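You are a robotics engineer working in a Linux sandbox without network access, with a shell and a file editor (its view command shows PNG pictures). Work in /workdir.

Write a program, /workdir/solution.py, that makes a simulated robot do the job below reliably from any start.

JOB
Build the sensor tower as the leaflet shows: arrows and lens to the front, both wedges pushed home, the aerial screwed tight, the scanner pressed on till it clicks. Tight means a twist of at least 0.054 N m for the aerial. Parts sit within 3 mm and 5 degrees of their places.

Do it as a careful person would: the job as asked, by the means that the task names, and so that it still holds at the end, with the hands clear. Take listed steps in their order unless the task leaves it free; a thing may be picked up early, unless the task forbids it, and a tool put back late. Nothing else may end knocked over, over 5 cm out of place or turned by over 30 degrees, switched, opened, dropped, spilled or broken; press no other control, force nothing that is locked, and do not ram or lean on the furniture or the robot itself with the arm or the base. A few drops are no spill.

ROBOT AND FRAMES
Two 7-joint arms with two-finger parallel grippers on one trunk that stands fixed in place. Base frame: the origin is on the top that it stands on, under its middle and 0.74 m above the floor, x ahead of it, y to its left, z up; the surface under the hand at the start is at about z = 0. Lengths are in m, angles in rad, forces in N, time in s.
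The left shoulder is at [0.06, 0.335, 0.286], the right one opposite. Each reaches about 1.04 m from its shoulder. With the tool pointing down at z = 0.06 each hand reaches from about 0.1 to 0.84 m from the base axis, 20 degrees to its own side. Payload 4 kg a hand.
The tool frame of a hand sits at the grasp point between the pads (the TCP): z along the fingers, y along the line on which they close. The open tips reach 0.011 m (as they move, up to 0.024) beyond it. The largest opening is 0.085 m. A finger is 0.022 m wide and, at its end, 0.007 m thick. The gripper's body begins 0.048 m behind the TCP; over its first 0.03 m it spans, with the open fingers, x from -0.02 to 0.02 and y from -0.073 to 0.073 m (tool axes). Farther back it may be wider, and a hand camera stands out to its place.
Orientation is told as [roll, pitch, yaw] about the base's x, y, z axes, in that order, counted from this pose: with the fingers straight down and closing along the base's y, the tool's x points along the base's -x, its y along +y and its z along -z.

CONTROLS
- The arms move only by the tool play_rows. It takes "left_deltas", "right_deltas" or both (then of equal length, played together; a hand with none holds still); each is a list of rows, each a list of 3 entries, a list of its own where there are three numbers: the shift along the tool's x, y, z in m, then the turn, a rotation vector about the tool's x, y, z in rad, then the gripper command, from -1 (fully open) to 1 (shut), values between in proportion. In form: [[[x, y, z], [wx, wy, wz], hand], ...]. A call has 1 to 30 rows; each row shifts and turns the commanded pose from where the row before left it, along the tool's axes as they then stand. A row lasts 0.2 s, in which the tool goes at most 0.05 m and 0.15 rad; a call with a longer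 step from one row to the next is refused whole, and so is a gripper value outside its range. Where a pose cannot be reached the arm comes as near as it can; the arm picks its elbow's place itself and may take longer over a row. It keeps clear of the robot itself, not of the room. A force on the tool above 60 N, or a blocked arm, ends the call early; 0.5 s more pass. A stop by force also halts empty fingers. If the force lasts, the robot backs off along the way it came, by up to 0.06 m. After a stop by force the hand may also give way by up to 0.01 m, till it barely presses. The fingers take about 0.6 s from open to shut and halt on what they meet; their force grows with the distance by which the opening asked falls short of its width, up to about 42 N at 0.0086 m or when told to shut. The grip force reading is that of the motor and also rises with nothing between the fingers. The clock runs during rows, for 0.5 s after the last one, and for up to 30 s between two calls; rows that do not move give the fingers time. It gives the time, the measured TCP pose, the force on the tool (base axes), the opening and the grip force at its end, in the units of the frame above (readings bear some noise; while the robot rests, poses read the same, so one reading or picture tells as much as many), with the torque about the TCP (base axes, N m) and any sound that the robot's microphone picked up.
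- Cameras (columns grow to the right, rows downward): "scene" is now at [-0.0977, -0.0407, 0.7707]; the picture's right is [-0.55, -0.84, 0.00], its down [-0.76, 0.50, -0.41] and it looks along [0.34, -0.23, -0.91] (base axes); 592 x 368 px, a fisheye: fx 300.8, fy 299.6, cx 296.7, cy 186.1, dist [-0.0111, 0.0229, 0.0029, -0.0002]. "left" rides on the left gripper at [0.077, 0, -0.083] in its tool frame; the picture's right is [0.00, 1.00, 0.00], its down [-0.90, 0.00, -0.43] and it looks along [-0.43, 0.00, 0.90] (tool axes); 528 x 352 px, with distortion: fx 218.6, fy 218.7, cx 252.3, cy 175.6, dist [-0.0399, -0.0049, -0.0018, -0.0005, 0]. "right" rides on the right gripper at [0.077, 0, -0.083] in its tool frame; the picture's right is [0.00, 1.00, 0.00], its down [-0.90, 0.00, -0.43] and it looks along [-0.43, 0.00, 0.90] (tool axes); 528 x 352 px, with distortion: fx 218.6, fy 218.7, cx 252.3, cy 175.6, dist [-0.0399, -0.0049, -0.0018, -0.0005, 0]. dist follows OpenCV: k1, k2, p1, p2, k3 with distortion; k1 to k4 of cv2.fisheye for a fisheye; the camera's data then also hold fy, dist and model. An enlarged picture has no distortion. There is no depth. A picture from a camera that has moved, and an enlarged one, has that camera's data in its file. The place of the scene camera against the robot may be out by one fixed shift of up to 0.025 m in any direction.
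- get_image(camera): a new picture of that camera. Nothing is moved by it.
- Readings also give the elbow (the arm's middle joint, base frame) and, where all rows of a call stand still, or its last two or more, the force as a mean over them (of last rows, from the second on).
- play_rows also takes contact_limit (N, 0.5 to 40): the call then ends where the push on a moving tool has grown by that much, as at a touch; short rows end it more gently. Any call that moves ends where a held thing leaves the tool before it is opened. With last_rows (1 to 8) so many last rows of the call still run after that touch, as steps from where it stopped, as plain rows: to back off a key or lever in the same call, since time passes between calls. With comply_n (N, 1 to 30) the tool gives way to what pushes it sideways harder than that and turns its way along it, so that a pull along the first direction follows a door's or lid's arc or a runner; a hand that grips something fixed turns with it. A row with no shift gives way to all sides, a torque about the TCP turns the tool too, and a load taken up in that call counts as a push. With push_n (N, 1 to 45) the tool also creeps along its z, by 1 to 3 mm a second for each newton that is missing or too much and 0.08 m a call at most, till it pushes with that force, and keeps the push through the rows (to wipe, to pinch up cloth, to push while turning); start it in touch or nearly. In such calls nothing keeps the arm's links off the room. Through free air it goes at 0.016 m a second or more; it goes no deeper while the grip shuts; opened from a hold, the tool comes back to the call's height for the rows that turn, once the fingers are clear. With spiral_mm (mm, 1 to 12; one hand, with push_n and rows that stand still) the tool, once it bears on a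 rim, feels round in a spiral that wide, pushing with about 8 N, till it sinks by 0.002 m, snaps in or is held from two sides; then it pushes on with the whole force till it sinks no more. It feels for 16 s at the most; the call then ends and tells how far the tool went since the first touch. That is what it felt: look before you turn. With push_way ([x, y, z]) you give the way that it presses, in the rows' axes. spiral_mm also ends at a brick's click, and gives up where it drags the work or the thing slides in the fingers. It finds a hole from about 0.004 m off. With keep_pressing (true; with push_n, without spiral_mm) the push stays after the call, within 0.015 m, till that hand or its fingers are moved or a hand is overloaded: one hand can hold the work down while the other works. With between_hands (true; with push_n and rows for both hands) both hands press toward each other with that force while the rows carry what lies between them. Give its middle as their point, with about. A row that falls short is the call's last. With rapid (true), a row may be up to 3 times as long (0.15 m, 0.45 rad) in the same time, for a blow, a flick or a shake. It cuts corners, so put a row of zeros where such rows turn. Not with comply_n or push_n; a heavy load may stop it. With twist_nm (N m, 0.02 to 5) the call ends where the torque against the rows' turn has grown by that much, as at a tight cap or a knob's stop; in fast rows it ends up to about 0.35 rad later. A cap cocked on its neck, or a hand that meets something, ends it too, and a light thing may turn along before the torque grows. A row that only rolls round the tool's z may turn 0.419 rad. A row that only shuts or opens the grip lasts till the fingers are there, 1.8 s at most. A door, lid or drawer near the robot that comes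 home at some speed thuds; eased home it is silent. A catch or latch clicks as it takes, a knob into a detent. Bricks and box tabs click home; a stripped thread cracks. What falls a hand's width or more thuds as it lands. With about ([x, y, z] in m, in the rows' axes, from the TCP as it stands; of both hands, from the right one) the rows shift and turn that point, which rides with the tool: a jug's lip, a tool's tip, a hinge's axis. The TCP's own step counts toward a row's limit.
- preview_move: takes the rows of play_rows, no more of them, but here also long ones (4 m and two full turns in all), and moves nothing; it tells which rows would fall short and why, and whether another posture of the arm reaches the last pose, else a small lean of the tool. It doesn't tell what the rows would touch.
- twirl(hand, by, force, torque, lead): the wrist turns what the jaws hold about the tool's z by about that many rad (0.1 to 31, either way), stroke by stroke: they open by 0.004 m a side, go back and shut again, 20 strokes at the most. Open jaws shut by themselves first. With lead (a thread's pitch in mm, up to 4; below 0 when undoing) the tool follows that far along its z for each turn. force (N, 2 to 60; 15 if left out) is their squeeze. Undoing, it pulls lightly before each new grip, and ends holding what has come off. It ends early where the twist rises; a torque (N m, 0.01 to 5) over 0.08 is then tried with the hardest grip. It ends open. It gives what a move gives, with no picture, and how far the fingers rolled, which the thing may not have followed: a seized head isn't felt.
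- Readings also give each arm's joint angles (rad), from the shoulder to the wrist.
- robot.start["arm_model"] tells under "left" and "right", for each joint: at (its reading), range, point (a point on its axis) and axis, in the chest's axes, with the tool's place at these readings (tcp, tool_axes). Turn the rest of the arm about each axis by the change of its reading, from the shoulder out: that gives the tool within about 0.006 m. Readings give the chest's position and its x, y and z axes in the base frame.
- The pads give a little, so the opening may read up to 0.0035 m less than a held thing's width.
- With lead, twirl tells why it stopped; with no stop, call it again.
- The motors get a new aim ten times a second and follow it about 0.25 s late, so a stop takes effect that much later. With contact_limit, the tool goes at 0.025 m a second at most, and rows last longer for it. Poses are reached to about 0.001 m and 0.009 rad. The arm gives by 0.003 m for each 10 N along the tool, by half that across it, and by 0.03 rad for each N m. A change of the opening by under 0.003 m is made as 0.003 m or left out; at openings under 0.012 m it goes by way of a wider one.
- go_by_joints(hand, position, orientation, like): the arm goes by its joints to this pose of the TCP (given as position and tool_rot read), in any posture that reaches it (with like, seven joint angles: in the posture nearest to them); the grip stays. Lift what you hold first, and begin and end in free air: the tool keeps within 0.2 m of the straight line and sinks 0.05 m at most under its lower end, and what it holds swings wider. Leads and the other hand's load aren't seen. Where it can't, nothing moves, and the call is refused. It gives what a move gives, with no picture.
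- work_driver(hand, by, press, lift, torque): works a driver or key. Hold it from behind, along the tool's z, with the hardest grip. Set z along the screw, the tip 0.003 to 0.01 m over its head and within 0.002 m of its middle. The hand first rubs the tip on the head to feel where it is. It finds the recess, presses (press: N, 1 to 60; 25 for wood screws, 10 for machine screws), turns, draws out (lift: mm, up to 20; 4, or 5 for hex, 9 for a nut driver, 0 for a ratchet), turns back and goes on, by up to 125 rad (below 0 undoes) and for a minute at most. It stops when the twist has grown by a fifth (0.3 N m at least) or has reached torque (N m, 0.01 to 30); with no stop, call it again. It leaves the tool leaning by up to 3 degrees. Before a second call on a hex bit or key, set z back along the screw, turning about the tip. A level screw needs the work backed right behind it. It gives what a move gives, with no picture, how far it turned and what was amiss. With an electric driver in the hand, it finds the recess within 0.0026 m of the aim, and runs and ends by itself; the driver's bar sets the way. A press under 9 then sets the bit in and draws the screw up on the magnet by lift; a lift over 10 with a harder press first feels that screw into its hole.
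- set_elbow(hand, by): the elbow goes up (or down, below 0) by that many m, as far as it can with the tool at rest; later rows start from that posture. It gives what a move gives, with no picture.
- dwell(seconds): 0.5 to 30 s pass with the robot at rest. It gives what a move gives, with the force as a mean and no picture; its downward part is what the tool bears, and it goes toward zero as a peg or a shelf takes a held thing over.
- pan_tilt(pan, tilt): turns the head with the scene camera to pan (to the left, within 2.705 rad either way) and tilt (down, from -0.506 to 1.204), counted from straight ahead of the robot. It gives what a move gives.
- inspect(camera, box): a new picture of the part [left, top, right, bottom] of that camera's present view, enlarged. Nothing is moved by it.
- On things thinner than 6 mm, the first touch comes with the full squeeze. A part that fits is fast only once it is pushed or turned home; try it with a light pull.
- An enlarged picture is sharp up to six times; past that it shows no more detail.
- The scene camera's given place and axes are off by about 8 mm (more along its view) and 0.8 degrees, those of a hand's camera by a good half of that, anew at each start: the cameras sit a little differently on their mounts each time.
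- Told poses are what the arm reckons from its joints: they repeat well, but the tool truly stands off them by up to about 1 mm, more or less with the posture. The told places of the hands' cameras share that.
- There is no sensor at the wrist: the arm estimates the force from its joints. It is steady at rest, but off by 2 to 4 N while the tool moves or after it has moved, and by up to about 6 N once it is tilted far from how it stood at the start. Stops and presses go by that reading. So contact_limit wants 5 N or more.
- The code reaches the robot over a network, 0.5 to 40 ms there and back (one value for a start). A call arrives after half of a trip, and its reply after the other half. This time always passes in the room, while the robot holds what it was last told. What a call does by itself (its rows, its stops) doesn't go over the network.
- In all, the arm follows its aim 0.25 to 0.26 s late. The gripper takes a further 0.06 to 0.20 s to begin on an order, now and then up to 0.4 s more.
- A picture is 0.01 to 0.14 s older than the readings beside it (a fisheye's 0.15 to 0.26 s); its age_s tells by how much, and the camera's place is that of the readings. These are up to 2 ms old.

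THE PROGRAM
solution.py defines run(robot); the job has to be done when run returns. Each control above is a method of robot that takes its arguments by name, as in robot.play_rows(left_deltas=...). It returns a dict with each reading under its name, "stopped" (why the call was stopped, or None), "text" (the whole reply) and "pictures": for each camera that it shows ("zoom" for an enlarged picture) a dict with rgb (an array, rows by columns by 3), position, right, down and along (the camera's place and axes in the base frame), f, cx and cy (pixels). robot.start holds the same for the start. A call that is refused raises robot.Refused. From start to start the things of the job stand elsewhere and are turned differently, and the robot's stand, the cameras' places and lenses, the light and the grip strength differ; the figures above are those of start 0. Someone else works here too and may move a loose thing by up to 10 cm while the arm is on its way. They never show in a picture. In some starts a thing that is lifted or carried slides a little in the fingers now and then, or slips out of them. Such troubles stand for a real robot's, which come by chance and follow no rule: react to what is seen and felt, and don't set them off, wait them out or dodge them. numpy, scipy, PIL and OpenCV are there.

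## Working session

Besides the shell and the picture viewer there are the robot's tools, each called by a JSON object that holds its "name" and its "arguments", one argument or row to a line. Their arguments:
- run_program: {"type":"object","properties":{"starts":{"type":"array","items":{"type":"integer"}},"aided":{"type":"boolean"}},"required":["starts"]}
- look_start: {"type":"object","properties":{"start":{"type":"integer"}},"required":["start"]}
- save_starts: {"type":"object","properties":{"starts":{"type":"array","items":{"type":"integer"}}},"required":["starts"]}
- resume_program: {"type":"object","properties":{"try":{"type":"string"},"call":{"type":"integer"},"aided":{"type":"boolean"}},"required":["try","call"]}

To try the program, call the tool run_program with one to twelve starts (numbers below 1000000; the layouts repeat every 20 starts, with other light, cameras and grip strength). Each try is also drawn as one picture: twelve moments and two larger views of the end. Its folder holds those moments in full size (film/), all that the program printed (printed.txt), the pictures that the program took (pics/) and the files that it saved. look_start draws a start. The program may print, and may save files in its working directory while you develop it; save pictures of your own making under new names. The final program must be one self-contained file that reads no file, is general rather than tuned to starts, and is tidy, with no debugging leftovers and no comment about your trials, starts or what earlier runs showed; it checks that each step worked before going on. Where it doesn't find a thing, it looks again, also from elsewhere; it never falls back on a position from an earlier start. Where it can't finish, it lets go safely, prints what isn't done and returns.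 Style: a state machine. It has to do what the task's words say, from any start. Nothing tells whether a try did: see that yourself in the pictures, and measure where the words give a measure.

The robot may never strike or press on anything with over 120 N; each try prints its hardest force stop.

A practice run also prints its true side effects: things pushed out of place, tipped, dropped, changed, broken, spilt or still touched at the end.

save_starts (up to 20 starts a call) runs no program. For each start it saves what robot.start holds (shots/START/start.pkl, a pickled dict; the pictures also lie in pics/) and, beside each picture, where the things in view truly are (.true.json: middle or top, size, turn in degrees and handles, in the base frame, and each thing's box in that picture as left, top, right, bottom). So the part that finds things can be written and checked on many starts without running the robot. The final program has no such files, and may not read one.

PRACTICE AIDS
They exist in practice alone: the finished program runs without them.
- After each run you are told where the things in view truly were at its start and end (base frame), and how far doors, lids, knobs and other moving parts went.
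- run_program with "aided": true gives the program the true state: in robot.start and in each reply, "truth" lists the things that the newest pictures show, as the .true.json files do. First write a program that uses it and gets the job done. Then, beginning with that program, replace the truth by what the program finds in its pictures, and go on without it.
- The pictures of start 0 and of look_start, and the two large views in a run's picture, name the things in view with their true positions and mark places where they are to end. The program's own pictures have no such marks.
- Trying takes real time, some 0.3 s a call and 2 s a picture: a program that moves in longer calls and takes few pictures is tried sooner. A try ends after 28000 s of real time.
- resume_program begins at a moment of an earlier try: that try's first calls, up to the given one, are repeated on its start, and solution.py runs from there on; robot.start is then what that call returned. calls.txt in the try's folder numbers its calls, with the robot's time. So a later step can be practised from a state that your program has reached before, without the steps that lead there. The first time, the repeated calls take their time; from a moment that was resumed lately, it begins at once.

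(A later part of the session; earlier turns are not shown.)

```bash
cd /workdir && for s in 223 226 228; do echo "=== $s"; grep -n -B14 -A14 "!! the hand was stopped" runs/049_start$s/notes.txt | cut -c1-260; done
```

```text
=== 223
752-   mates 0.92 [-0.93  0.27 -0.15 -0.05 -0.07  0.36]
753-== carry aerial call 348 t=570.0
754-      #349 t=571.1 go_by_joints left   p=[316.4 -26.9 196.1] F=[4.0, 4.2, 8.0] gap=0.0081 gf=38.8   
755-== lower aerial call 349 t=571.1
756-      #350 view left f=384
757-      guess 0.34 0.6 [ 0.03 -0.22 13.62 -0.5  -0.02 -0.  ]
758-      turned 0.55 [  2.37  -0.26   7.51  -0.52 -22.16  -0.08]
759-   held 0.6 [ 0.03 -0.22 13.62 -0.5  -0.02 -0.  ]
760-      #351 view left f=350
761-   tower 0.81 [ 0.44  0.31 -0.11  0.14  0.42 -0.49]
762-   mates 0.84 [ 0.31 -0.18  0.08 -0.03 -0.01 -0.15]
763-      #352 t=573.5 play_rows left 3  p=[313.5 -30.1 206.4] F=[0.5, 1.6, -0.6] gap=0.0081 gf=38.6   
764-      error [ 0.35  0.47  0.08  0.02 -0.01  0.09]
765-      #353 t=575.2 play_rows left 6 {'contact_limit': 7} p=[313.3 -29.6 191.9] F=[-0.6, 3.0, 2.0] gap=0.0081 gf=38.8 ['stopped in row 6 (left hand): the force on the tool changed by as much as was asked; the commanded pose now li']  
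766:!! the hand was stopped: stopped in row 6 (left hand): the force on the tool changed by as much as was asked; the commanded pose now lies on the row's line, as far along as the tool got
767-      truth tower base [0.272, 0.033, 0.011] -93.0 0 [0.0, 0.022]
768-      truth aerial [0.318, -0.033, 0.149] -144.0 8 [0.106, 0.192]
769-== recover aerial call 354 t=575.2
770-== withdraw aerial call 354 t=575.2
771-      #355 t=577.3 play_rows left 8 {'contact_limit': 20} p=[313.8 -29.7 225.8] F=[-1.3, 0.6, -0.3] gap=0.0081 gf=38.6   
772-      error [ 0.25 -0.01  0.69  0.08 -0.18  0.09]
773-      #356 view left f=387
774-   tower 0.81 [-0.26 -0.11 -0.44 -0.22 -0.33  0.21]
775-   mates 0.8 [-0.03  0.13  0.03 -0.01 -0.06  0.04]
776-== carry aerial call 356 t=577.3
777-      #357 t=589.9 go_by_joints left   p=[325.4 -75.  205.4] F=[-0.3, 2.3, 3.2] gap=0.0081 gf=39.0   
778-      #358 t=592.6 go_by_joints left   p=[ 334.6 -119.1  180.4] F=[-0.9, 1.2, 1.1] gap=0.0081 gf=38.6   
779-      #359 t=595.2 go_by_joints left   p=[ 338.4 -161.1  150.3] F=[-0.9, 1.2, 1.5] gap=0.0081 gf=38.8   
780-      #360 t=597.9 go_by_joints left   p=[ 340.  -199.4  117.4] F=[-1.3, -0.4, 0.6] gap=0.0081 gf=39.2   
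=== 226
761-   mates 0.92 [ 0.06 -0.06 -0.1   0.03  0.02 -0.05]
762-== carry aerial call 347 t=560.3
763-      #348 t=561.4 go_by_joints right   p=[ 259.  -126.5  192.8] F=[-1.3, -3.4, -0.3] gap=0.0083 gf=30.6   
764-== lower aerial call 348 t=561.4
765-      #349 view right f=373
766-      guess 0.34 0.74 [-0.18  0.16 19.15  0.45 -0.05  0.  ]
767-      turned 0.65 [ -0.61   0.5   14.03  -0.44 -15.92  -0.09]
768-   held 0.74 [-0.18  0.16 19.15  0.45 -0.05  0.  ]
769-      #350 view right f=293
770-   tower 0.82 [-0.36  0.28  0.27 -0.01  0.01 -0.1 ]
771-   mates 0.96 [-0.04 -0.06 -0.07 -0.02  0.04  0.05]
772-      #351 t=564.1 play_rows right 4  p=[ 259.3 -126.7  212. ] F=[0.5, -3.1, 0.9] gap=0.0083 gf=31.1   
773-      error [-0.07  0.34 -0.18  0.18 -0.37  0.2 ]
774-      #352 t=566.1 play_rows right 6 {'contact_limit': 7} p=[ 259.2 -126.2  187.5] F=[-0.5, -1.3, 2.3] gap=0.0083 gf=30.8 ['stopped in row 6 (right hand): the force on the tool changed by as much as was asked; the commanded pose now l']  
775:!! the hand was stopped: stopped in row 6 (right hand): the force on the tool changed by as much as was asked; the commanded pose now lies on the row's line, as far along as the tool got
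776-      truth tower base [0.318, -0.085, 0.011] 177.0 0 [0.0, 0.022]
777-      truth aerial [0.259, -0.127, 0.154] -43.0 2 [0.111, 0.197]
778-== recover aerial call 353 t=566.1
779-== withdraw aerial call 353 t=566.1
780-      #354 t=568.7 play_rows right 10 {'contact_limit': 20} p=[ 259.3 -126.5  231.7] F=[0.4, -4.3, 0.6] gap=0.0083 gf=30.8   
781-      error [ 0.06  0.2   0.12 -0.16  0.03  0.2 ]
782-      #355 view right f=354
783-   tower 0.83 [ 0.04 -0.42 -0.09 -0.02  0.04 -0.02]
784-   mates 0.94 [-0.06  0.01 -0.07  0.05  0.05  0.11]
785-== carry aerial call 355 t=568.7
786-      #356 t=583.5 go_by_joints right   p=[337.  -24.7 198.1] F=[-0.7, -1.4, 0.4] gap=0.0083 gf=31.3   
787-      #357 t=586.0 go_by_joints right   p=[398.8  69.7 123.7] F=[1.1, -2.5, 1.4] gap=0.0083 gf=30.8   
788-== set_down aerial call 357 t=586.0
789-      #358 view right f=493
=== 228
755-   mates 0.89 [ 0.19 -0.2  -0.08  0.03 -0.01 -0.14]
756-== carry aerial call 346 t=564.1
757-      #347 t=565.2 go_by_joints right   p=[380.4  23.4 191.6] F=[2.0, 0.5, -0.6] gap=0.008 gf=30.0   
758-== lower aerial call 347 t=565.2
759-      #348 view right f=384
760-      guess 0.35 0.53 [-0.01  0.17 18.86  0.24 -0.03  0.  ]
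761-      turned 0.54 [-0.02  0.59 10.02 -0.36 -4.92 -0.01]
762-   held 0.53 [-0.01  0.17 18.86  0.24 -0.03  0.  ]
763-      #349 view right f=240
764-   tower 0.89 [ 0.23 -0.    0.35  0.   -0.01 -0.06]
765-   mates 0.94 [ 0.21 -0.16 -0.06 -0.01  0.   -0.13]
766-      #350 t=567.9 play_rows right 4  p=[381.1  23.9 210.9] F=[1.2, -0.3, -1.2] gap=0.008 gf=29.9   
767-      error [ 0.7   0.06  0.17  0.18 -0.1   0.03]
768-      #351 t=569.6 play_rows right 6 {'contact_limit': 7} p=[380.8  23.1 193.8] F=[0.5, -0.7, -4.2] gap=0.008 gf=29.4 ['stopped in row 6 (right hand): the force on the tool changed by as much as was asked; the commanded pose now l']  
769:!! the hand was stopped: stopped in row 6 (right hand): the force on the tool changed by as much as was asked; the commanded pose now lies on the row's line, as far along as the tool got
770-      truth tower base [0.339, 0.081, 0.011] -92.0 0 [0.0, 0.022]
771-      truth aerial [0.381, 0.023, 0.151] -137.0 1 [0.109, 0.194]
772-== recover aerial call 352 t=569.6
773-== withdraw aerial call 352 t=569.6
774-      #353 t=572.0 play_rows right 9 {'contact_limit': 20} p=[380.7  23.2 233.6] F=[0.5, -0.9, -1.1] gap=0.008 gf=30.3   
775-      error [-0.07  0.3  -2.53  0.18 -0.1   0.03]
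776-      #354 view right f=275
777-   tower 0.91 [ 1.2   1.59 -0.36  0.03 -0.02 -0.09]
778-   mates 0.94 [-0.02 -0.14 -0.07  0.02 -0.01 -0.01]
779-== carry aerial call 354 t=572.0
780-      #355 t=585.8 go_by_joints right   p=[383.8 -24.4 201.8] F=[1.1, -0.9, 0.8] gap=0.008 gf=29.8   
781-      #356 t=588.1 go_by_joints right   p=[379.  -74.4 172.4] F=[1.3, 0.7, 0.2] gap=0.008 gf=29.8   
782-      #357 t=590.4 go_by_joints right   p=[ 363.4 -122.9  145.9] F=[1.7, -0.7, 1.1] gap=0.008 gf=29.4   
783-      #358 t=592.8 go_by_joints right   p=[ 339.7 -170.8  122.8] F=[1.2, -0.6, 0.6] gap=0.008 gf=29.8   
```

```bash
cd /workdir && cat dev/d_arm.py
```

```text
# ---------------------------------------------------------------- the robot

FOOT = Shape(Prism("grey", disc(53), 0, 45))
COLUMN = Shape(*FOOT.prisms, block(-70, 72, -23, 23, 45, 112),
               Prism("grey", [(12, 110), (-40, 110), (-200, 720), (-150, 720)], -23, 23, "y"))
STANDS = Shape(*(prism for y in (-330, 330)  # with the margin that the robot keeps from itself
                 for prism in (Prism("grey", disc(60, 60, y), 0, 230), block(0, 120, y - 75, y + 75, 230, 345))))


def hand_at(T, gap):
    return [(fingers(round(gap / MM)), T), (PALM, T)]


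class Chain:
    """The kinematics of one arm, for many postures at once."""

    UPPER, FORE, WRIST = 0.4208, 0.3143, 0.3095
    MARGINS = np.array([0.1, 0.1, 0.1, 0.04, 0.1, 0.08, 0.2])

    def __init__(self, model, chest):
        self.zero, self.limits = np.array(model["at"]), np.array(model["range"]).T
        self.points, self.axes = apply(chest, model["point"]), unit(np.array(model["axis"]) @ chest[:3, :3].T)
        self.tool = chest @ frame(model["tcp"], Rotation.from_matrix(np.array(model["tool_axes"]).T).as_matrix())

    def forward(self, q):
        """The tool's poses, and a point on each joint's axis with that axis."""
        R, t = np.tile(np.eye(3), (len(q), 1, 1)), np.zeros((len(q), 3))
        points, axes = [], []
        for point, axis, angle in zip(self.points, self.axes, (q - self.zero).T):
            points.append(R @ point + t)
            axes.append(R @ axis)
            R = R @ Rotation.from_rotvec(angle[:, None] * axis).as_matrix()
            t = points[-1] - R @ point
        T = np.tile(HERE, (len(q), 1, 1))
        T[:, :3, :3], T[:, :3, 3] = R, t
        return T @ self.tool, np.stack(points, 1), np.stack(axes, 1)

    def inverse(self, goals, swivel=0.0):
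        """Elbow-up postures for these poses with the upper arm rolled by `swivel`, and which are reached."""
        goals = np.array(goals)
        wrist = goals[:, :3, 3] - self.WRIST * goals[:, :3, 2] - self.points[1]
        span = np.clip(np.linalg.norm(wrist, axis=1), 0.15, 0.73)
        q = np.zeros((len(goals), 7))
        q[:, 0] = np.arctan2(wrist[:, 1], wrist[:, 0]) * self.axes[0, 2]
        q[:, 1] = (np.arctan2(np.hypot(wrist[:, 0], wrist[:, 1]), wrist[:, 2])
                   - np.arccos((self.UPPER ** 2 + span ** 2 - self.FORE ** 2) / (2 * self.UPPER * span)))
        q[:, 2] = swivel
        q[:, 3] = np.arccos((span ** 2 - self.UPPER ** 2 - self.FORE ** 2) / (2 * self.UPPER * self.FORE))
        q[:, 5] = math.pi - q[:, 1] - q[:, 3]
        T, _, axes = self.forward(q)
        q[:, 6] = np.arctan2((np.cross(T[:, :3, 0], goals[:, :3, 0]) * axes[:, 6]).sum(1),
                             (T[:, :3, 0] * goals[:, :3, 0]).sum(1))
        free = [0, 1, 3, 4, 5, 6]
        for _ in range(14):
            T, points, axes = self.forward(q)
            twist = Rotation.from_matrix(goals[:, :3, :3] @ T[:, :3, :3].transpose(0, 2, 1)).as_rotvec()
            error = np.c_[goals[:, :3, 3] - T[:, :3, 3], 0.3 * twist]
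            if np.abs(error).max() < 1e-4:
                break
            J = np.concatenate([np.cross(axes, T[:, None, :3, 3] - points), 0.3 * axes], axis=2)[:, free]
            step = np.linalg.solve(J @ J.transpose(0, 2, 1) + 1e-5 * np.eye(6), J @ error[..., None])[..., 0]
            q[:, free] += step * np.minimum(1, 0.5 / (np.abs(step).max(1, keepdims=True) + 1e-9))
        q = wrap(q)
        inside = np.all((q > self.limits[0] + self.MARGINS) & (q < self.limits[1] - self.MARGINS), axis=1)
        return q, inside & (np.abs(error).max(1) < 1e-3)

    def links(self, q):
        """Balls round the upper arm and the forearm."""
        points = self.forward(q)[1]
        centres = np.vstack([np.linspace(points[:, a], points[:, b], 8)[2 if a == 1 else 1:].reshape(-1, 3)
                             for a, b in ((1, 3), (3, 5))])
        return np.c_[centres, np.full(len(centres), 0.06)]


class Arm:
    """One arm with its gripper and camera. `aim` is the pose that it was last told to take."""

    SWIVELS = (0.0, 0.5, -0.5)
    PARKED = np.array([0.0, -0.45, 0.0, 1.65, 0.0, 0.65, 0.0])

    def __init__(self, link, name):
        self.link, self.name = link, name
        start = link.robot.start
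        self.chain = Chain(start["arm_model"][name], frame(start["chest position"], np.array(start["chest axes"]).T))
        self.aim, self.lens, self.mount = self.T, inv(self.T) @ View(start["pictures"][name]).told, HERE
        self.grip = 1 - 2 * min(self.gap / FULL_GAP, 1)

    def reading(self, key):
        return np.array(self.link.reply[f"{self.name}_{key}"])

    @property
    def T(self):
        axes = Rotation.from_euler("xyz", self.reading("tool_rot")).as_matrix()
        return frame(self.reading("position"), axes) @ DOWN

    @property
    def q(self):
        return self.reading("joint angles")

    @property
    def gap(self):
        return float(self.reading("finger_gap"))

    def play(self, poses, **options):
        """Plays a row to each of these poses; true if they all ran."""
        for first in range(0, len(poses), 30):
            path = [self.aim, *poses[first:first + 30]]
            rows = [[*offset(A, B).reshape(2, 3).tolist(), self.grip] for A, B in zip(path, path[1:])]
            reply = self.link.call("play_rows", **{self.name + "_deltas": rows}, **options)
            self.aim = self.T if "push_n" in options else path[-1]
            if reply["stopped"]:
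                passed = [T for A, B in zip(path, path[1:]) for T in line(A, B, 0.3 * MM)]
                self.aim = min(passed, key=lambda T: np.linalg.norm((T - self.T)[:3, 3]))
                if apart(self.aim, self.T)[0] > 0.002:
                    self.aim = self.T
                return False
            note("      error", O6(self.aim, self.T))  #DBG
        return True

    def glide(self, *legs, **options):
        """Goes in straight lines; each leg is a pose and the step to take towards it in a row."""
        poses = [self.aim]
        for goal, step in legs:
            poses += line(poses[-1], goal, step)[1:]
        return self.play(poses[1:], **options)

    def stand(self, rows, **options):
        return self.play([self.aim] * rows, **options)

    def set_gap(self, gap):
        self.grip = float(1 - 2 * min(gap / FULL_GAP, 1))
        self.stand(1)

    def swing(self, q):
        """Goes by the joints to this posture; true if it got there."""
        goal = self.chain.forward(q[None])[0][0]
        angles = Rotation.from_matrix((goal @ DOWN)[:3, :3]).as_euler("xyz")
        reply = self.link.call("go_by_joints", hand=self.name, position=goal[:3, 3].tolist(),
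                               orientation=angles.tolist(), like=q.tolist())
        self.aim = self.T if reply["stopped"] else goal
        return not reply["stopped"]

    def look(self, points=None):
        """A picture from the hand, enlarged on these points, and the tool's pose in it."""
        view = self.link.enlarge(self.name, self.T @ self.lens @ self.mount, self.mount, points)
        view.tool = view.told @ inv(self.lens)
        view.robot = [*hand_at(view.tool, self.gap), (STANDS, HERE)]
        return view


class Link:
    """The calls to the robot, with its last readings, and whether a click has been heard."""

    def __init__(self, robot):
        self.robot, self.reply, self.clicked = robot, robot.start, False
        self.lenses = {name: (p["f"], np.array([p["cx"], p["cy"]]), np.array(p["rgb"].shape[1::-1]))
                       for name, p in robot.start["pictures"].items()}

    def call(self, control, **arguments):
        self.reply = getattr(self.robot, control)(**arguments)
        self.clicked |= any(word in str(self.reply.get("heard")) for word in ("snap", "click"))
        trace_call(self, control, arguments)  #DBG
        return self.reply

    def enlarge(self, camera, T, mount, points):
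        """An undistorted picture round these points from the camera at T; with none, of all that it sees."""
        f, centre, size = self.lenses[camera]
        middle, half = size / 2, size / 2
        if points is not None:
            local = apply(inv(T), points)
            uv = local[:, :2] / np.maximum(local[:, 2:], 0.02)
            if camera == "scene":
                radius = np.linalg.norm(uv, axis=1, keepdims=True) + 1e-9
                uv *= np.arctan(radius) / radius
            uv = np.clip(centre + f * uv, 0, size)
            middle = (uv.max(0) + uv.min(0)) / 2
            shape = np.ones(2) if camera == "scene" else size / size[1]
            half = np.minimum(shape * max(28, (np.ptp(uv, axis=0) / shape).max() / 2 + 6), size / 2)
            middle = np.clip(middle, half, size - half)
        box = np.r_[middle - half, middle + half].round().astype(int).tolist()
        reply = self.robot.inspect(camera=camera, box=box)
        view = View(reply["pictures"]["zoom"], mount)
        trace_view(self, camera, view, reply)  #DBG
        return view
```

```bash
cd /workdir && for s in 223 226; do echo "=== $s"; awk '/!! INDUCED/{f=1} f' runs/049_start$s/notes.txt | grep -v "go_by_joints\|error \|view " | head -75 | cut -c1-220; done
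```

```text
=== 223
!! INDUCED drop of the aerial in carry
      truth tower base [0.272, 0.033, 0.011] -93.0 0 [0.0, 0.022]
      truth aerial [0.337, -0.008, 0.142] -137.0 8 [0.099, 0.185]
== recover aerial call 346 t=568.1
== withdraw aerial call 346 t=568.1
      #347 t=570.0 play_rows left 7 {'contact_limit': 20} p=[333.3  -4.9 212.8] F=[0.2, 0.3, 0.9] gap=0.0081 gf=39.1   
   tower 0.85 [-0.22 -0.28 -0.34 -0.11 -0.01 -0.15]
   mates 0.92 [-0.93  0.27 -0.15 -0.05 -0.07  0.36]
== carry aerial call 348 t=570.0
== lower aerial call 349 t=571.1
      guess 0.34 0.6 [ 0.03 -0.22 13.62 -0.5  -0.02 -0.  ]
      turned 0.55 [  2.37  -0.26   7.51  -0.52 -22.16  -0.08]
   held 0.6 [ 0.03 -0.22 13.62 -0.5  -0.02 -0.  ]
   tower 0.81 [ 0.44  0.31 -0.11  0.14  0.42 -0.49]
   mates 0.84 [ 0.31 -0.18  0.08 -0.03 -0.01 -0.15]
      #352 t=573.5 play_rows left 3  p=[313.5 -30.1 206.4] F=[0.5, 1.6, -0.6] gap=0.0081 gf=38.6   
      #353 t=575.2 play_rows left 6 {'contact_limit': 7} p=[313.3 -29.6 191.9] F=[-0.6, 3.0, 2.0] gap=0.0081 gf=38.8 ['stopped in row 6 (left hand): the force on the tool changed by as much as was asked; the commanded po
!! the hand was stopped: stopped in row 6 (left hand): the force on the tool changed by as much as was asked; the commanded pose now lies on the row's line, as far along as the tool got
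      truth tower base [0.272, 0.033, 0.011] -93.0 0 [0.0, 0.022]
      truth aerial [0.318, -0.033, 0.149] -144.0 8 [0.106, 0.192]
== recover aerial call 354 t=575.2
== withdraw aerial call 354 t=575.2
      #355 t=577.3 play_rows left 8 {'contact_limit': 20} p=[313.8 -29.7 225.8] F=[-1.3, 0.6, -0.3] gap=0.0081 gf=38.6   
   tower 0.81 [-0.26 -0.11 -0.44 -0.22 -0.33  0.21]
   mates 0.8 [-0.03  0.13  0.03 -0.01 -0.06  0.04]
== carry aerial call 356 t=577.3
== set_down aerial call 360 t=597.9
      guess 0.37 0.5 [-0.03 -0.14 10.08  0.23  0.01 -0.  ]
      turned 0.52 [ -0.51   1.19  -0.18  -0.28 -13.72  -0.04]
   held 0.5 [-0.03 -0.14 10.08  0.23  0.01 -0.  ]
      #362 t=601.4 play_rows left 20 {'contact_limit': 7} p=[ 340.1 -199.2   85.6] F=[-0.8, 1.4, 1.4] gap=0.0081 gf=38.6 ['stopped in row 9 (left hand): the force on the tool changed by as much as was asked; the commande
      #363 t=602.3 play_rows left 1  p=[ 340.1 -199.1   85.4] F=[-1.2, 2.6, 0.9] gap=0.0195 gf=0.1   
      #364 t=605.6 play_rows left 14 {'contact_limit': 12} p=[ 339.9 -199.2  156.2] F=[0.2, 2.7, 2.2] gap=0.0195 gf=0.1   
== choose aerial call 364 t=605.6
== approach aerial call 364 t=605.6
      #369 t=617.4 play_rows right 1  p=[ 467.4 -328.2  693.2] F=[2.1, -1.9, -0.1] gap=0.0273 gf=0.1   
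   loose 1.73 [-0.84 -0.93  0.05  0.    0.    0.  ] [ 338.8 -200.4    0.     0.     0.   -30. ]
== grasp aerial call 371 t=620.1
      #372 t=620.9 play_rows right 1  p=[ 338.6 -200.4  119.5] F=[1.4, -0.4, -0.1] gap=0.0273 gf=0.0   
      #373 t=625.2 play_rows right 19 {'contact_limit': 7} p=[ 338.8 -200.4   50.1] F=[1.0, 0.1, 0.6] gap=0.0273 gf=0.1   
   loose 1.74 [-0.78  0.16  0.82  0.    0.    0.  ] [ 338.2 -199.9    0.9    0.     0.   -30. ]
      #375 t=626.0 play_rows right 1  p=[ 337.7 -200.4   51. ] F=[0.9, 0.4, 0.1] gap=0.0276 gf=0.1   
      #376 t=627.2 play_rows right 1  p=[ 337.7 -200.4   50.9] F=[1.0, 0.5, 0.2] gap=0.012 gf=38.7   
== lift aerial call 376 t=627.2
      #377 t=630.5 play_rows right 14 {'contact_limit': 15} p=[ 338.6 -200.3  105.5] F=[0.1, -0.5, -1.6] gap=0.012 gf=38.5   
== carry aerial call 377 t=630.5
== lower aerial call 378 t=632.4
      guess 0.76 0.8 [-0.16 -0.58 -0.55  0.   -0.08  0.01]
      turned 0.85 [ 0.06 -0.59 -0.84  0.04 -0.76  0.01]
   held 0.76 [-0.18 -0.58 -0.19  0.02 -0.01  0.01]
   tower 0.78 [-0.48  0.12  0.24  0.09 -0.13  0.37]
   mates 0.93 [ 0.18  0.03 -0.01  0.04  0.04 -0.04]
      #381 t=634.3 play_rows right 1  p=[315.1 -27.1 193.3] F=[0.8, -1.0, -0.6] gap=0.012 gf=38.6   
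      #382 t=636.0 play_rows right 6 {'contact_limit': 7} p=[315.4 -27.1 165.6] F=[-0.1, -0.2, -0.3] gap=0.012 gf=38.6   
      guess 0.88 0.88 [-0.05  0.07 -0.06 -0.13 -0.04  0.  ]
   held 0.88 [-0.05  0.07 -0.06 -0.13 -0.04  0.  ]
   tower 0.78 [ 0.22 -0.05  0.32 -0.    0.   -0.  ]
   mates 0.95 [ 0.19  0.02  0.03  0.04  0.04 -0.07]
      #385 t=637.2 play_rows right 1  p=[315.5 -27.1 166. ] F=[-0.1, -0.3, -0.3] gap=0.012 gf=38.8   
== sink aerial call 385 t=637.2
      #386 t=640.7 play_rows right 18 {'contact_limit': 8} p=[314.7 -27.1 157.3] F=[-0.2, -0.2, 1.1] gap=0.012 gf=38.2 ['stopped in row 15 (right hand): the force on the tool changed by as much as was asked; the commande
   advanced 4.4 [ 0.16 -0.36  4.4   0.24 -0.05  0.02]
== screw_on aerial call 386 t=640.7
      #387 t=704.7 twirl right  {'by': 28.0, 'force': 20, 'torque': 0.08, 'lead': 1.0} p=[315.  -26.8 154. ] F=[1.2, 0.1, -0.3] gap=0.0189 gf=0.0 ['fingers rolled: 16.581', 'strokes: 6'] [('fingers rolled', 16.581), ('st
      #388 t=756.6 twirl right  {'by': 28.0, 'force': 20, 'torque': 0.08, 'lead': 1.0} p=[314.7 -26.6 152.6] F=[0.2, -0.5, 0.8] gap=0.0189 gf=0.1 ['fingers rolled: 8.43', 'strokes: 5', 'stopped: the twist at the wrist ro
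      #389 t=767.5 twirl right  {'by': 28.0, 'force': 20, 'torque': 0.08, 'lead': 1.0} p=[314.9 -26.7 152.5] F=[0.4, 0.4, -0.2] gap=0.0189 gf=0.0 ['fingers rolled: 0.035', 'strokes: 2', 'stopped: the twist at the wrist r
== release aerial call 389 t=767.5
      #390 t=768.2 play_rows right 1  p=[314.9 -26.7 152.5] F=[0.4, 0.4, -0.2] gap=0.0189 gf=0.1   
      #391 t=771.5 play_rows right 14 {'contact_limit': 12} p=[314.4 -26.5 223. ] F=[0.3, -0.9, 0.2] gap=0.0189 gf=0.0   
== verify aerial call 391 t=771.5
   tower 0.79 [ 0.18 -0.    0.11 -0.02 -0.05  0.26]
   sits aerial 1.62 [-0.19 -0.38  1.28 -0.73  0.35 -0.09]
== choose aerial call 392 t=771.5
== approach scanner call 392 t=771.5
      #393 t=774.3 play_rows right 1  p=[314.3 -26.5 222.6] F=[0.3, -0.8, 0.2] gap=0.0651 gf=0.1   
=== 226
!! INDUCED drop of the aerial in lower
      truth tower base [0.321, -0.083, 0.011] 177.0 0 [0.0, 0.022]
      truth aerial [0.262, -0.125, 0.149] -43.0 0 [0.107, 0.192]
== recover aerial call 345 t=558.3
== withdraw aerial call 345 t=558.3
      #346 t=560.3 play_rows right 7 {'contact_limit': 20} p=[ 262.8 -124.4  213.1] F=[2.7, -2.9, 0.7] gap=0.0083 gf=31.1   
   tower 0.71 [ 3.67  3.02 -0.51  0.07  0.01 -0.32]
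   mates 0.92 [ 0.06 -0.06 -0.1   0.03  0.02 -0.05]
== carry aerial call 347 t=560.3
== lower aerial call 348 t=561.4
      guess 0.34 0.74 [-0.18  0.16 19.15  0.45 -0.05  0.  ]
      turned 0.65 [ -0.61   0.5   14.03  -0.44 -15.92  -0.09]
   held 0.74 [-0.18  0.16 19.15  0.45 -0.05  0.  ]
   tower 0.82 [-0.36  0.28  0.27 -0.01  0.01 -0.1 ]
   mates 0.96 [-0.04 -0.06 -0.07 -0.02  0.04  0.05]
      #351 t=564.1 play_rows right 4  p=[ 259.3 -126.7  212. ] F=[0.5, -3.1, 0.9] gap=0.0083 gf=31.1   
      #352 t=566.1 play_rows right 6 {'contact_limit': 7} p=[ 259.2 -126.2  187.5] F=[-0.5, -1.3, 2.3] gap=0.0083 gf=30.8 ['stopped in row 6 (right hand): the force on the tool changed by as much as was asked; the comman
!! the hand was stopped: stopped in row 6 (right hand): the force on the tool changed by as much as was asked; the commanded pose now lies on the row's line, as far along as the tool got
      truth tower base [0.318, -0.085, 0.011] 177.0 0 [0.0, 0.022]
      truth aerial [0.259, -0.127, 0.154] -43.0 2 [0.111, 0.197]
== recover aerial call 353 t=566.1
== withdraw aerial call 353 t=566.1
      #354 t=568.7 play_rows right 10 {'contact_limit': 20} p=[ 259.3 -126.5  231.7] F=[0.4, -4.3, 0.6] gap=0.0083 gf=30.8   
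   tower 0.83 [ 0.04 -0.42 -0.09 -0.02  0.04 -0.02]
   mates 0.94 [-0.06  0.01 -0.07  0.05  0.05  0.11]
== carry aerial call 355 t=568.7
== set_down aerial call 357 t=586.0
      guess 0.57 0.57 [-0.08 -0.04 -0.    0.17 -0.11  0.  ]
      turned 0.82 [ 0.1   0.06  5.16  0.04 -3.21  0.  ]
   held 0.82 [ 0.1   0.06  5.16  0.04 -3.21  0.  ]
      #359 t=592.1 play_rows right 20 {'contact_limit': 7} p=[399.8  68.5  76. ] F=[1.7, -4.2, 1.3] gap=0.0083 gf=31.0 ['stopped in row 20 (right hand): the force on the tool changed by as much as was asked; the commande
      #360 t=593.0 play_rows right 1  p=[399.7  68.4  76. ] F=[1.8, -4.2, 0.7] gap=0.0192 gf=0.1   
      #361 t=596.6 play_rows right 15 {'contact_limit': 12} p=[401.8  65.  146.5] F=[1.9, -3.5, -0.5] gap=0.0192 gf=0.2   
== choose aerial call 361 t=596.6
== approach aerial call 361 t=596.6
      #364 t=602.9 play_rows left 1  p=[467.3 328.2 693.2] F=[-4.2, -2.5, -4.9] gap=0.0275 gf=0.2   
   loose 1.73 [ 0.3  -2.75  0.22  0.    0.    0.  ] [397.8  68.4   0.2   0.    0.  -60. ]
== grasp aerial call 367 t=607.0
      #368 t=607.9 play_rows left 1  p=[397.8  68.6 119.3] F=[1.2, -0.8, -0.1] gap=0.0275 gf=0.0   
      #369 t=612.2 play_rows left 19 {'contact_limit': 7} p=[397.4  68.3  50.5] F=[0.4, -1.4, 0.9] gap=0.0275 gf=0.1   
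   loose 1.68 [-0.01  0.06  0.44  0.    0.    0.  ] [397.8  68.4   0.7   0.    0.  -60. ]
      #371 t=613.0 play_rows left 1  p=[397.6  68.1  50.8] F=[0.6, -1.4, 0.9] gap=0.0275 gf=0.0   
      #372 t=614.2 play_rows left 1  p=[397.6  68.1  50.7] F=[0.5, -1.4, 0.9] gap=0.0122 gf=31.2   
== lift aerial call 372 t=614.2
      #373 t=617.5 play_rows left 14 {'contact_limit': 15} p=[397.2  68.2 105. ] F=[0.8, -1.3, -1.3] gap=0.0122 gf=30.9   
== carry aerial call 373 t=617.5
== lower aerial call 375 t=621.1
      guess 0.76 0.76 [ 0.18  0.89  0.07 -0.05  0.04 -0.01]
      turned 0.78 [ 0.25  0.91  0.16 -0.06  0.28 -0.  ]
   held 0.76 [ 0.18  0.89  0.07 -0.05  0.04 -0.01]
   tower 0.89 [ 1.44  1.96  0.3   0.19 -0.04 -0.4 ]
   mates 0.96 [ 0.08 -0.11 -0.02 -0.01  0.03 -0.05]
      #378 t=623.2 play_rows left 1  p=[ 258.1 -127.1  192.9] F=[2.5, -1.2, -0.7] gap=0.0122 gf=30.7   
      #379 t=624.9 play_rows left 6 {'contact_limit': 7} p=[ 258.6 -127.2  166.6] F=[0.0, -0.4, 0.8] gap=0.0122 gf=31.0   
      guess 0.75 0.83 [ 0.21 -0.06 -0.3   0.07  0.02 -0.01]
      turned 0.85 [ 0.18 -0.05 -0.16  0.07  0.09 -0.01]
   held 0.75 [ 0.06 -0.06 -0.02  0.05  0.03 -0.01]
   tower 0.87 [-0.18  0.15  0.2   0.02 -0.02 -0.03]
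   mates 0.95 [ 0.06 -0.12 -0.03 -0.01  0.02 -0.05]
      #382 t=627.1 play_rows left 1  p=[ 258.7 -127.3  166.8] F=[0.0, -0.5, 0.8] gap=0.0122 gf=31.0   
== sink aerial call 382 t=627.1
      #383 t=631.1 play_rows left 17 {'contact_limit': 8} p=[ 258.4 -127.9  157.3] F=[0.9, 0.1, 0.7] gap=0.0122 gf=30.2 ['stopped in row 17 (left hand): the force on the tool changed by as much as was asked; the commande
   advanced 3.6 [-0.35  0.43  3.63 -0.14  0.03  0.05]
== screw_on aerial call 383 t=631.1
      #384 t=692.6 twirl left  {'by': 28.0, 'force': 20, 'torque': 0.08, 'lead': 1.0} p=[ 258.1 -126.7  155.7] F=[0.5, -2.4, 0.3] gap=0.0189 gf=0.1 ['fingers rolled: 16.232', 'strokes: 6'] [('fingers rolled', 16.232), ('
      #385 t=742.7 twirl left  {'by': 28.0, 'force': 20, 'torque': 0.08, 'lead': 1.0} p=[ 258.2 -127.1  155.1] F=[0.8, -1.2, -0.2] gap=0.0182 gf=0.1 ['fingers rolled: 8.762', 'strokes: 5', 'stopped: the twist at the wris
      #386 t=753.6 twirl left  {'by': 28.0, 'force': 20, 'torque': 0.08, 'lead': 1.0} p=[ 258.5 -127.   155.2] F=[0.8, -2.0, 0.1] gap=0.0182 gf=0.1 ['fingers rolled: 0.035', 'strokes: 2', 'stopped: the twist at the wrist
== release aerial call 386 t=753.6
      #387 t=754.4 play_rows left 1  p=[ 258.5 -127.   155.2] F=[0.8, -1.9, 0.1] gap=0.0182 gf=0.0   
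      #388 t=757.9 play_rows left 15 {'contact_limit': 12} p=[ 257.6 -125.8  225.9] F=[0.6, -1.9, -2.7] gap=0.0182 gf=0.0   
== verify aerial call 388 t=757.9
   tower 0.83 [-0.38 -1.68 -0.09  0.09  0.08  0.17]
   sits aerial 1.66 [-0.2  -0.38  0.71 -0.83  0.4  -0.38]
== choose aerial call 389 t=757.9
== approach scanner call 389 t=757.9
```

```bash
cd /workdir && cat dev/f_sight.py
```

```text
# ---------------------------------------------------------------- finding things
# A score is the likeness of the colours plus the support of the edges, 2 at best.

LIKELY, SURE, PROVEN = 0.9, 1.25, 1.55
CLOSE = 0.02  # the reach of a close look at a part that has been found


def corners_of(items, margin=0.0):
    return np.vstack([apply(T, shape.corners + margin * np.sign(shape.corners - shape.middle)) for shape, T in items])


def square(x, y, half, low=0.0, high=0.03):
    return np.array([(x + a, y + b, z) for a in (-half, half) for b in (-half, half) for z in (low, high)])


def fit_standing(view, items, T, reach, hiders):
    """Fits the items of a frame that stands on the table near T."""
    shape, first = items[0]
    centre = shift(*apply(T @ first, shape.middle)[:2])
    slack = [reach, reach, 0.5 * MM, 0.003, 0.003, min(0.3, 2 * reach / shape.radius)]
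    found = fit([view], placed(items, inv(centre) @ T), centre, slack, reach, hiders)
    return found._replace(T=found.T @ inv(centre) @ T)


def refit(view, items, T, reach, hiders):
    """The score and the pose of a frame with these items that stands near T."""
    found = fit_standing(view, items, T, reach, hiders)
    return found.support + view.likeness(placed(items, found.T), hiders), found.T


def best(scored):
    return max(scored, key=lambda pair: pair[0], default=(0.0, None))


def marked(view, shape, T, hiders):
    """How well the mark that tells a shape's way round shows at T, from -0.5 to 0.5; 0 if it can't be seen."""
    hiders = [*hiders, (shape, T)]
    if shape not in MARKS or len(view.edges([(MARKS[shape], T)], hiders)[0]) < 8:
        return 0.0
    return fit([view], [(MARKS[shape], HERE)], T, [0.3 * MM] * 3 + [1e-5] * 3, MM, hiders).support - 0.5


def right_way_round(view, items, T, hiders):
    """Fits the items near T, also turned about, and keeps the way round that suits best."""
    shape, first = items[0]
    centre = apply(T @ first, shape.middle)
    yaws = (0, 90, 180, 270) if shape in (CAMERA, BASE) else (0, 180)
    found = [refit(view, items, about(centre, yaw * DEG * UP) @ T, 0.007, hiders) for yaw in yaws]
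    marks = [marked(view, shape, P @ first, hiders) for _, P in found]
    note("   round", [round(s, 2) for s, _ in found], np.round(marks, 2))  #DBG
    marks[0] += 0.15
    return best((score + mark, (score, P)) for (score, P), mark in zip(found, marks))[1]


class Sight:
    """Keeps the world's poses up to date from the cameras."""

    def __init__(self, link, world):
        self.link, self.world = link, world
        self.head, self.mount = None, HERE

    def scene(self, points):
        view = self.link.enlarge("scene", self.head @ self.mount, self.mount, points)
        view.robot = [item for arm in self.world.arms for item in hand_at(arm.T, arm.gap)] + [(STANDS, HERE)]
        return view

    def overview(self):
        """The whole table from the head, then closer pictures that cover it."""
        squares = [(0.28, 0, 0.48)] + [(x, y, 0.2) for x in (0.07, 0.38) for y in (-0.33, 0, 0.33)]
        return [self.scene(square(*each)) for each in squares]

    # ---- from the head

    def face_table(self):
        self.link.call("pan_tilt", pan=0.0, tilt=1.204)
        self.head = self.link.enlarge("scene", HERE, HERE, None).told

    def room(self):
        """Finds the table and the leaflet on it."""
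        views, hiders = [self.scene(square(0.3, 0, 0.5))], [(COLUMN, HERE)]
        table = strongest(fit(views, [(TABLE, HERE)], shift(x, y), [0.05] * 2 + [0.01] * 4, 0.05, hiders)
                          for x in (0.15, 0.21, 0.27, 0.33) for y in (-0.12, -0.04, 0.04, 0.12))
        leaflet = strongest(fit(views, [(LEAFLET, HERE)], flat(table.T[0, 3] + x, y, 0, -90 * DEG),
                                [0.03, 0.03, 0.005, 0.005, 0.005, 0.04], 0.04, hiders)
                            for x in (0.24, 0.28) for y in np.arange(-0.24, 0.25, 0.04))
        note("room", P6(table.T), round(table.support, 2), P6(leaflet.T), round(leaflet.support, 2))  #DBG
        self.world.table, self.world.leaflet = shift(*table.T[:2, 3]), levelled(leaflet.T)

    def seek(self, views, items, others, yaws=range(0, 360, 10)):
        """The pose on the table at which the items suit any of these pictures best, or None."""
        shape, found = items[0][0], []
        for view in views:
            for _, guess in view.guesses(items, yaws, self.world.on_table, view.covered(others)):
                score, T = refit(view, items, guess, max(0.005, shape.radius / 8), others)
                if view.shows(corners_of(placed(items[:1], T))).mean() > 0.7:
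                    found.append((score, T))
        score, T = best(found)
        note("   seek", name_of(shape), sorted([round(s, 2) for s, _ in found])[::-1][:5], T is not None and P6(T))  #DBG
        return T if score > LIKELY else None

    def still_there(self, views, items, T, others):
        if T is None:
            return False
        views = [view for view in views if view.shows(corners_of(placed(items, T))).all()]
        score, seen = best(refit(view, items, T, 0.005, others) for view in views[:2])
        note("   still", name_of(items[0][0]), round(score, 2), seen is not None and O6(T, seen))  #DBG
        return score > SURE and apart(T, seen)[0] < 0.005

    def locate(self, views, items, last, others):
        """The pose of the base or the holder with its parts. Where a fallen part hides it, it keeps its last pose."""
        if self.still_there(views, items, last, others):
            return last
        if last is not None:
            T = self.seek(views[:1], items, others, yaw_of(last) / DEG + np.arange(-40, 41, 10))
            return levelled(T) if T is not None and apart(last, T)[0] < 0.15 else last
        T = self.seek(views[:1], items, others)
        if T is None:
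            raise Trouble("the base or the holder isn't in sight")
        return levelled(right_way_round(self.scene(corners_of(placed(items, T), 0.02)), items, T, others)[1])

    def survey(self):
        """Checks that the base and the holder are where they were, and looks for them if not."""
        world, views = self.world, self.overview()
        others = [(COLUMN, HERE), (LEAFLET, world.leaflet)]
        world.base = self.locate(views[:1], world.tower(), world.base, others)
        world.set_holder(self.locate(views, world.stock(), world.holder, others + placed(world.tower(), world.base)))
        return views

    def loose_parts(self, views):
        world = self.world
        parts = [part for part in world.parts if part.berth is None and part.spot is None and not part.leads]
        for part in parts:
            if not self.still_there(views[::-1], [(part.shape, HERE)], part.T, world.things(part)):
                part.T = None
        for part in sorted(parts, key=lambda part: -part.shape.radius):
            if part.T is None:
                part.T = self.seek(views[int(part.shape.radius < 0.05):], [(part.shape, HERE)], world.things(part),
                                   [0] if part.kind.round else range(0, 360, 12))

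    # ---- how the cameras sit

    def roughly(self, view, play):
        """Fits the base to a picture whose camera may be some centimetres off its told place."""
        world, hiders = self.world, [(COLUMN, HERE)]
        return strongest(fit([view], world.tower(), shift(x, y) @ world.base, [0.02, 0.02, *play, 0.05], 0.015, hiders)
                         for x, y in itertools.product(np.linspace(-0.06, 0.06, 7), repeat=2))

    def calibrate_hand(self, arm, seen):
        """Finds how the camera sits on the hand, and the base's true place, from fits of the base."""
        def misfit(x):
            mount, base = pose(x[:3], x[3:6]), flat(x[6], x[7], 0, x[8])
            rows = [x[:6] / np.repeat([0.003, 0.006], 3)]
            for view, found in seen:
                spread = np.linalg.inv(found.weight + np.eye(6)) + np.diag(np.repeat([0.5 * MM, 0.002], 3) ** 2)
                error = offset(base, view.told @ mount @ inv(view.T) @ found.T)
                rows.append(np.linalg.solve(np.linalg.cholesky(spread), error))
            return np.concatenate(rows)

        base = self.world.base
        x = least_squares(misfit, np.r_[np.zeros(6), base[:2, 3], yaw_of(base)], x_scale=0.001).x
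        arm.mount, self.world.base = pose(x[:3], x[3:6]), flat(x[6], x[7], 0, x[8])
        note("mount", arm.name, P6(arm.mount), P6(self.world.base), np.round(misfit(x), 1))  #DBG

    def calibrate_head(self):
        """Corrects the scene camera's place by the base, whose true place the hands have told."""
        world = self.world
        view = self.scene(corners_of([(BASE, world.base)], 0.05))
        found = self.roughly(view, (0.03, 0.01, 0.01))
        if found.support < 0.6:
            raise Trouble("the base isn't seen from the head")
        self.mount = inv(self.head) @ world.base @ inv(found.T) @ view.T
        note("head", P6(self.mount), round(found.support, 2))  #DBG

    # ---- from a hand

    def loose(self, arm, part, first):
        """Measures a loose part; true if it is about where it was thought to be."""
        world, items, upright = self.world, [(part.shape, HERE)], lean_of(part.T) < 0.1
        view = arm.look(corners_of([(part.shape, part.T)], 0.02))
        if part.berth is not None and first:
            score, T = refit(view, world.stock(), world.holder, 0.008, [])
            note("   holder", round(score, 2), O6(world.holder, T))  #DBG
            if score < LIKELY:
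                return False
            world.set_holder(T)
        hiders = world.things(part)
        if first and upright and len(part.kind.turns) == 1:
            score, T = right_way_round(view, items, part.T, hiders)
            score *= marked(view, part.shape, T, hiders) > -0.2
        else:
            score, T = refit(view, items, part.T, 0.007 if first and part.berth is None else 0.003, hiders)
        if part.kind.round and upright:
            T = frame(T[:3, 3], part.T[:3, :3])
        note("   loose", round(score, 2), O6(part.T, T), P6(T))  #DBG
        if score > LIKELY:
            part.T = T
        return score > LIKELY

    def held(self, arm, part, hold, grip):
        """The pose of the held part in the hand, or None. It counts as slid from `hold` only if that is clear."""
        view = arm.look(corners_of([(part.shape, arm.T @ hold)], 0.006))
        hiders, down = self.world.things(part), -view.tool[2, :3]
        pivot = view.tool @ pose(apply(inv(grip.T), grip.touch), (0, math.atan2(down[0], down[2]), 0))
        items = [(part.shape, inv(pivot) @ view.tool @ hold)]
        trace_held(view, arm, part, hold, apply(inv(grip.T), grip.touch), hiders)  #DBG

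        def attempt(fall, pitch, play):
            slack = np.array([play[0], 1.5, play[1], 0.7, play[2], 3 if part.shape is ROOF else 0.4])
            start = pivot @ pose((0, 0, fall * MM), (0, pitch * DEG, 0))
            near = fit([view], items, start, slack * np.repeat([MM, DEG], 3), 0.003, hiders)
            return fit([view], items, near.T, np.array([30, 10, 30, 0.1, 30, 1]) * 1e-7, MM, hiders)

        def likeliest(fits):
            """A wedge's edges are easily mistaken for each other, so its colour has to speak for a change, too."""
            fits = [kept, *fits]
            colours = [view.likeness(placed(items, each.T), hiders) for each in fits]
            least = colours[0] + (0.03 if part.shape is WEDGE else -0.2)
            return strongest(each for each, colour in zip(fits, colours) if each is kept or colour > least)

        kept = attempt(0, 0, (0.15, 0.15, 0.15))
        falls = [attempt(fall, 0, (0.3, 2, 0.15)) for fall in range(-3, 19, 3)]
        slid = likeliest(falls)
        found = slid if abs(offset(pivot, slid.T)[2]) > 1.5 * MM and slid.support > kept.support + 0.04 else kept
        enough = slid.support + (0.25 if part.shape in (WEDGE, WALL) else 0.13)
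        note("      guess", round(kept.support, 2), round(slid.support, 2), O6(pivot, slid.T))  #DBG
        if enough < 0.97:
            turned = likeliest(attempt(fall, pitch, (0.3 + abs(pitch) / 20, 3, 5))
                               for fall in (0, 5, 10) for pitch in range(-28, 29, 7))
            note("      turned", round(turned.support, 2), O6(pivot, turned.T))  #DBG
            found = turned if turned.support > enough else found
        note("   held", round(found.support, 2), O6(pivot, found.T))  #DBG
        return inv(view.tool) @ found.T @ items[0][1] if strongest([found, *falls]).support > 0.45 else None

    def follow_base(self, view, hiders, skip=None):
        """Renews the base's pose by this picture; true if the tower is about where it was."""
        world = self.world
        for reach in (0.005, 0.015):
            found = fit_standing(view, world.tower(skip=skip), levelled(world.base), reach, hiders)
            note("   tower", round(found.support, 2), O6(world.base, found.T))  #DBG
            if found.support > 0.68:
                world.base = found.T
                return True
        return False

    def view_tower(self, arm):
        world = self.world
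        view = arm.look(corners_of(placed(world.tower(), world.base), 0.005))
        self.follow_base(view, world.around())
        return view

    def mates(self, arm, part, hold):
        """Measures the tower; gives the base's pose going by the things that take the part, or None."""
        world = self.world
        view = arm.look(corners_of(placed(world.tower(None if part.shape is ROOF else part.mates), world.base), 0.008))
        hiders = [(part.shape, view.tool @ hold), *world.around(part)]
        if not self.follow_base(view, hiders, part):
            return None
        T = world.base
        if part.mates == ["base"]:
            return T
        mates, centre = world.tower(part.mates), shift(*part.seat[:3, 3])
        hiders += placed([item for item in world.tower(skip=part) if not any(item[1] is P for _, P in mates)], T)
        slack = [MM, MM, 0.3 * MM, 0.2 * DEG, 0.2 * DEG, DEG]
        found = fit([view], placed(mates, inv(centre)), T @ centre, slack, 0.002, hiders)
        note("   mates", round(found.support, 2), O6(T @ centre, found.T))  #DBG
        return found.T @ inv(centre)

    def weigh(self, views, part, T, play, tilt=1.0):
        """Fits the part, within `play` of T, to all these pictures at once; gives the score and the pose."""
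        shape, hiders = part.shape, self.world.things(part)
        centre, swing = shift(*apply(T, shape.middle)), play / shape.radius
        items = [(shape, inv(centre) @ T)]
        centre = fit(views, items, centre, [play] * 3 + [tilt * swing] * 2 + [swing], 1.5 * play, hiders).T
        scores = []
        for view in views:
            own = fit([view], items, centre, [0.4 * MM] * 3 + [0.4 * MM / shape.radius] * 3, MM, hiders)
            likeness = view.likeness(placed(items, own.T), hiders, band=False)
            mark = marked(view, shape, own.T @ items[0][1], hiders)
            scores.append(1.5 * own.support + 0.5 * likeness + 0.5 * mark)
        T = centre @ items[0][1]
        sunk = clearance(bare(apply(T, shape.wire)), [(ROOM, self.world.table), *hiders]) < -0.005
        return np.mean(sorted(scores)[-2:]) - sunk, T

    def sits(self, views, part):
        """Whether these pictures show a built-in part in its place."""
        score, T = self.weigh(views, part, self.world.base @ part.spot, 0.002)
        note("   sits", part.name, round(score, 2), O6(self.world.base @ part.spot, T))  #DBG
        return score > LIKELY and self.world.in_place(part, T, 0.004)

    def climb(self, views, part, score, T):
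        """Betters a pose and its score by fitting the part anew from chance poses close by."""
        shape, chance = part.shape, np.random.default_rng(0)
        for x in chance.normal(0, 1, (8, 6)):
            start = shift(*x[:3] * shape.radius / 20) @ about(apply(T, shape.middle), 0.15 * x[3:]) @ T
            score, T = best([(score, T), self.weigh(views, part, start, shape.radius / 8)])
        return score, T

    def hunt(self, views, part, centre, reach):
        """The score and the pose of a part that lies anyhow near the centre, or on its way into the tower."""
        world, shape = self.world, part.shape
        heap = Heap(views, shape, world.things(part))
        guesses = [(T, shape.radius / 8, colour / 2) for colour, T in heap.guesses(centre, reach)]
        seat = world.base @ part.seat
        if np.linalg.norm((apply(seat, shape.middle) - centre)[:2]) < reach + 0.02:
            guesses += [(seat @ shift(*-back * part.kind.way), 0.002, 0.0)
                        for back in np.arange(0, part.kind.entries[0] + 0.005, 0.004)]
        found = [(self.weigh(views, part, T, play), bonus) for T, play, bonus in guesses]
        found = [(score + bonus, T) for (score, T), bonus in found]
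        note("   hunt", np.round(sorted([s for s, _ in found])[::-1][:8], 2), len(found))  #DBG
        score, T = best(found)
        if T is None or reach > CLOSE:
            return score, T
        leaders = distinct(found, 3, 0.0, shape.radius / 2, 45 * DEG) or [(score, T)]
        T = best(self.climb(views, part, *self.weigh(views, part, P, 0.002)) for _, P in leaders)[1]
        twins = [T @ about(shape.middle, math.pi * axis) for axis in (np.zeros(3), *np.eye(3))]
        note("   twins", [round(self.weigh(views, part, P, 0.002)[0], 2) for P in twins])  #DBG
        score, T = best(self.weigh(views, part, P, 0.002) for P in twins)
        axes = np.vstack([T[:3, :3].T, -T[:3, :3].T])
        level = about(apply(T, shape.middle), np.cross(axes[axes[:, 2].argmax()], UP)) @ T
        finer = [self.weigh(views, part, T, 0.002), self.weigh(views, part, level, 0.002, 0.01)]
        note("   finer", [(round(s, 2), P6(P)) for s, P in finer])  #DBG
        score, T = finer[int(finer[1][0] > finer[0][0] - 0.05)]
        if part.kind.round:
            z = T[:3, 2]
            y = unit(np.cross(UP, z) if abs(z[2]) < 0.99 else np.cross(z, (1, 0, 0)))
            T = frame(T[:3, 3], np.c_[np.cross(y, z), y, z])
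        return score, T
```

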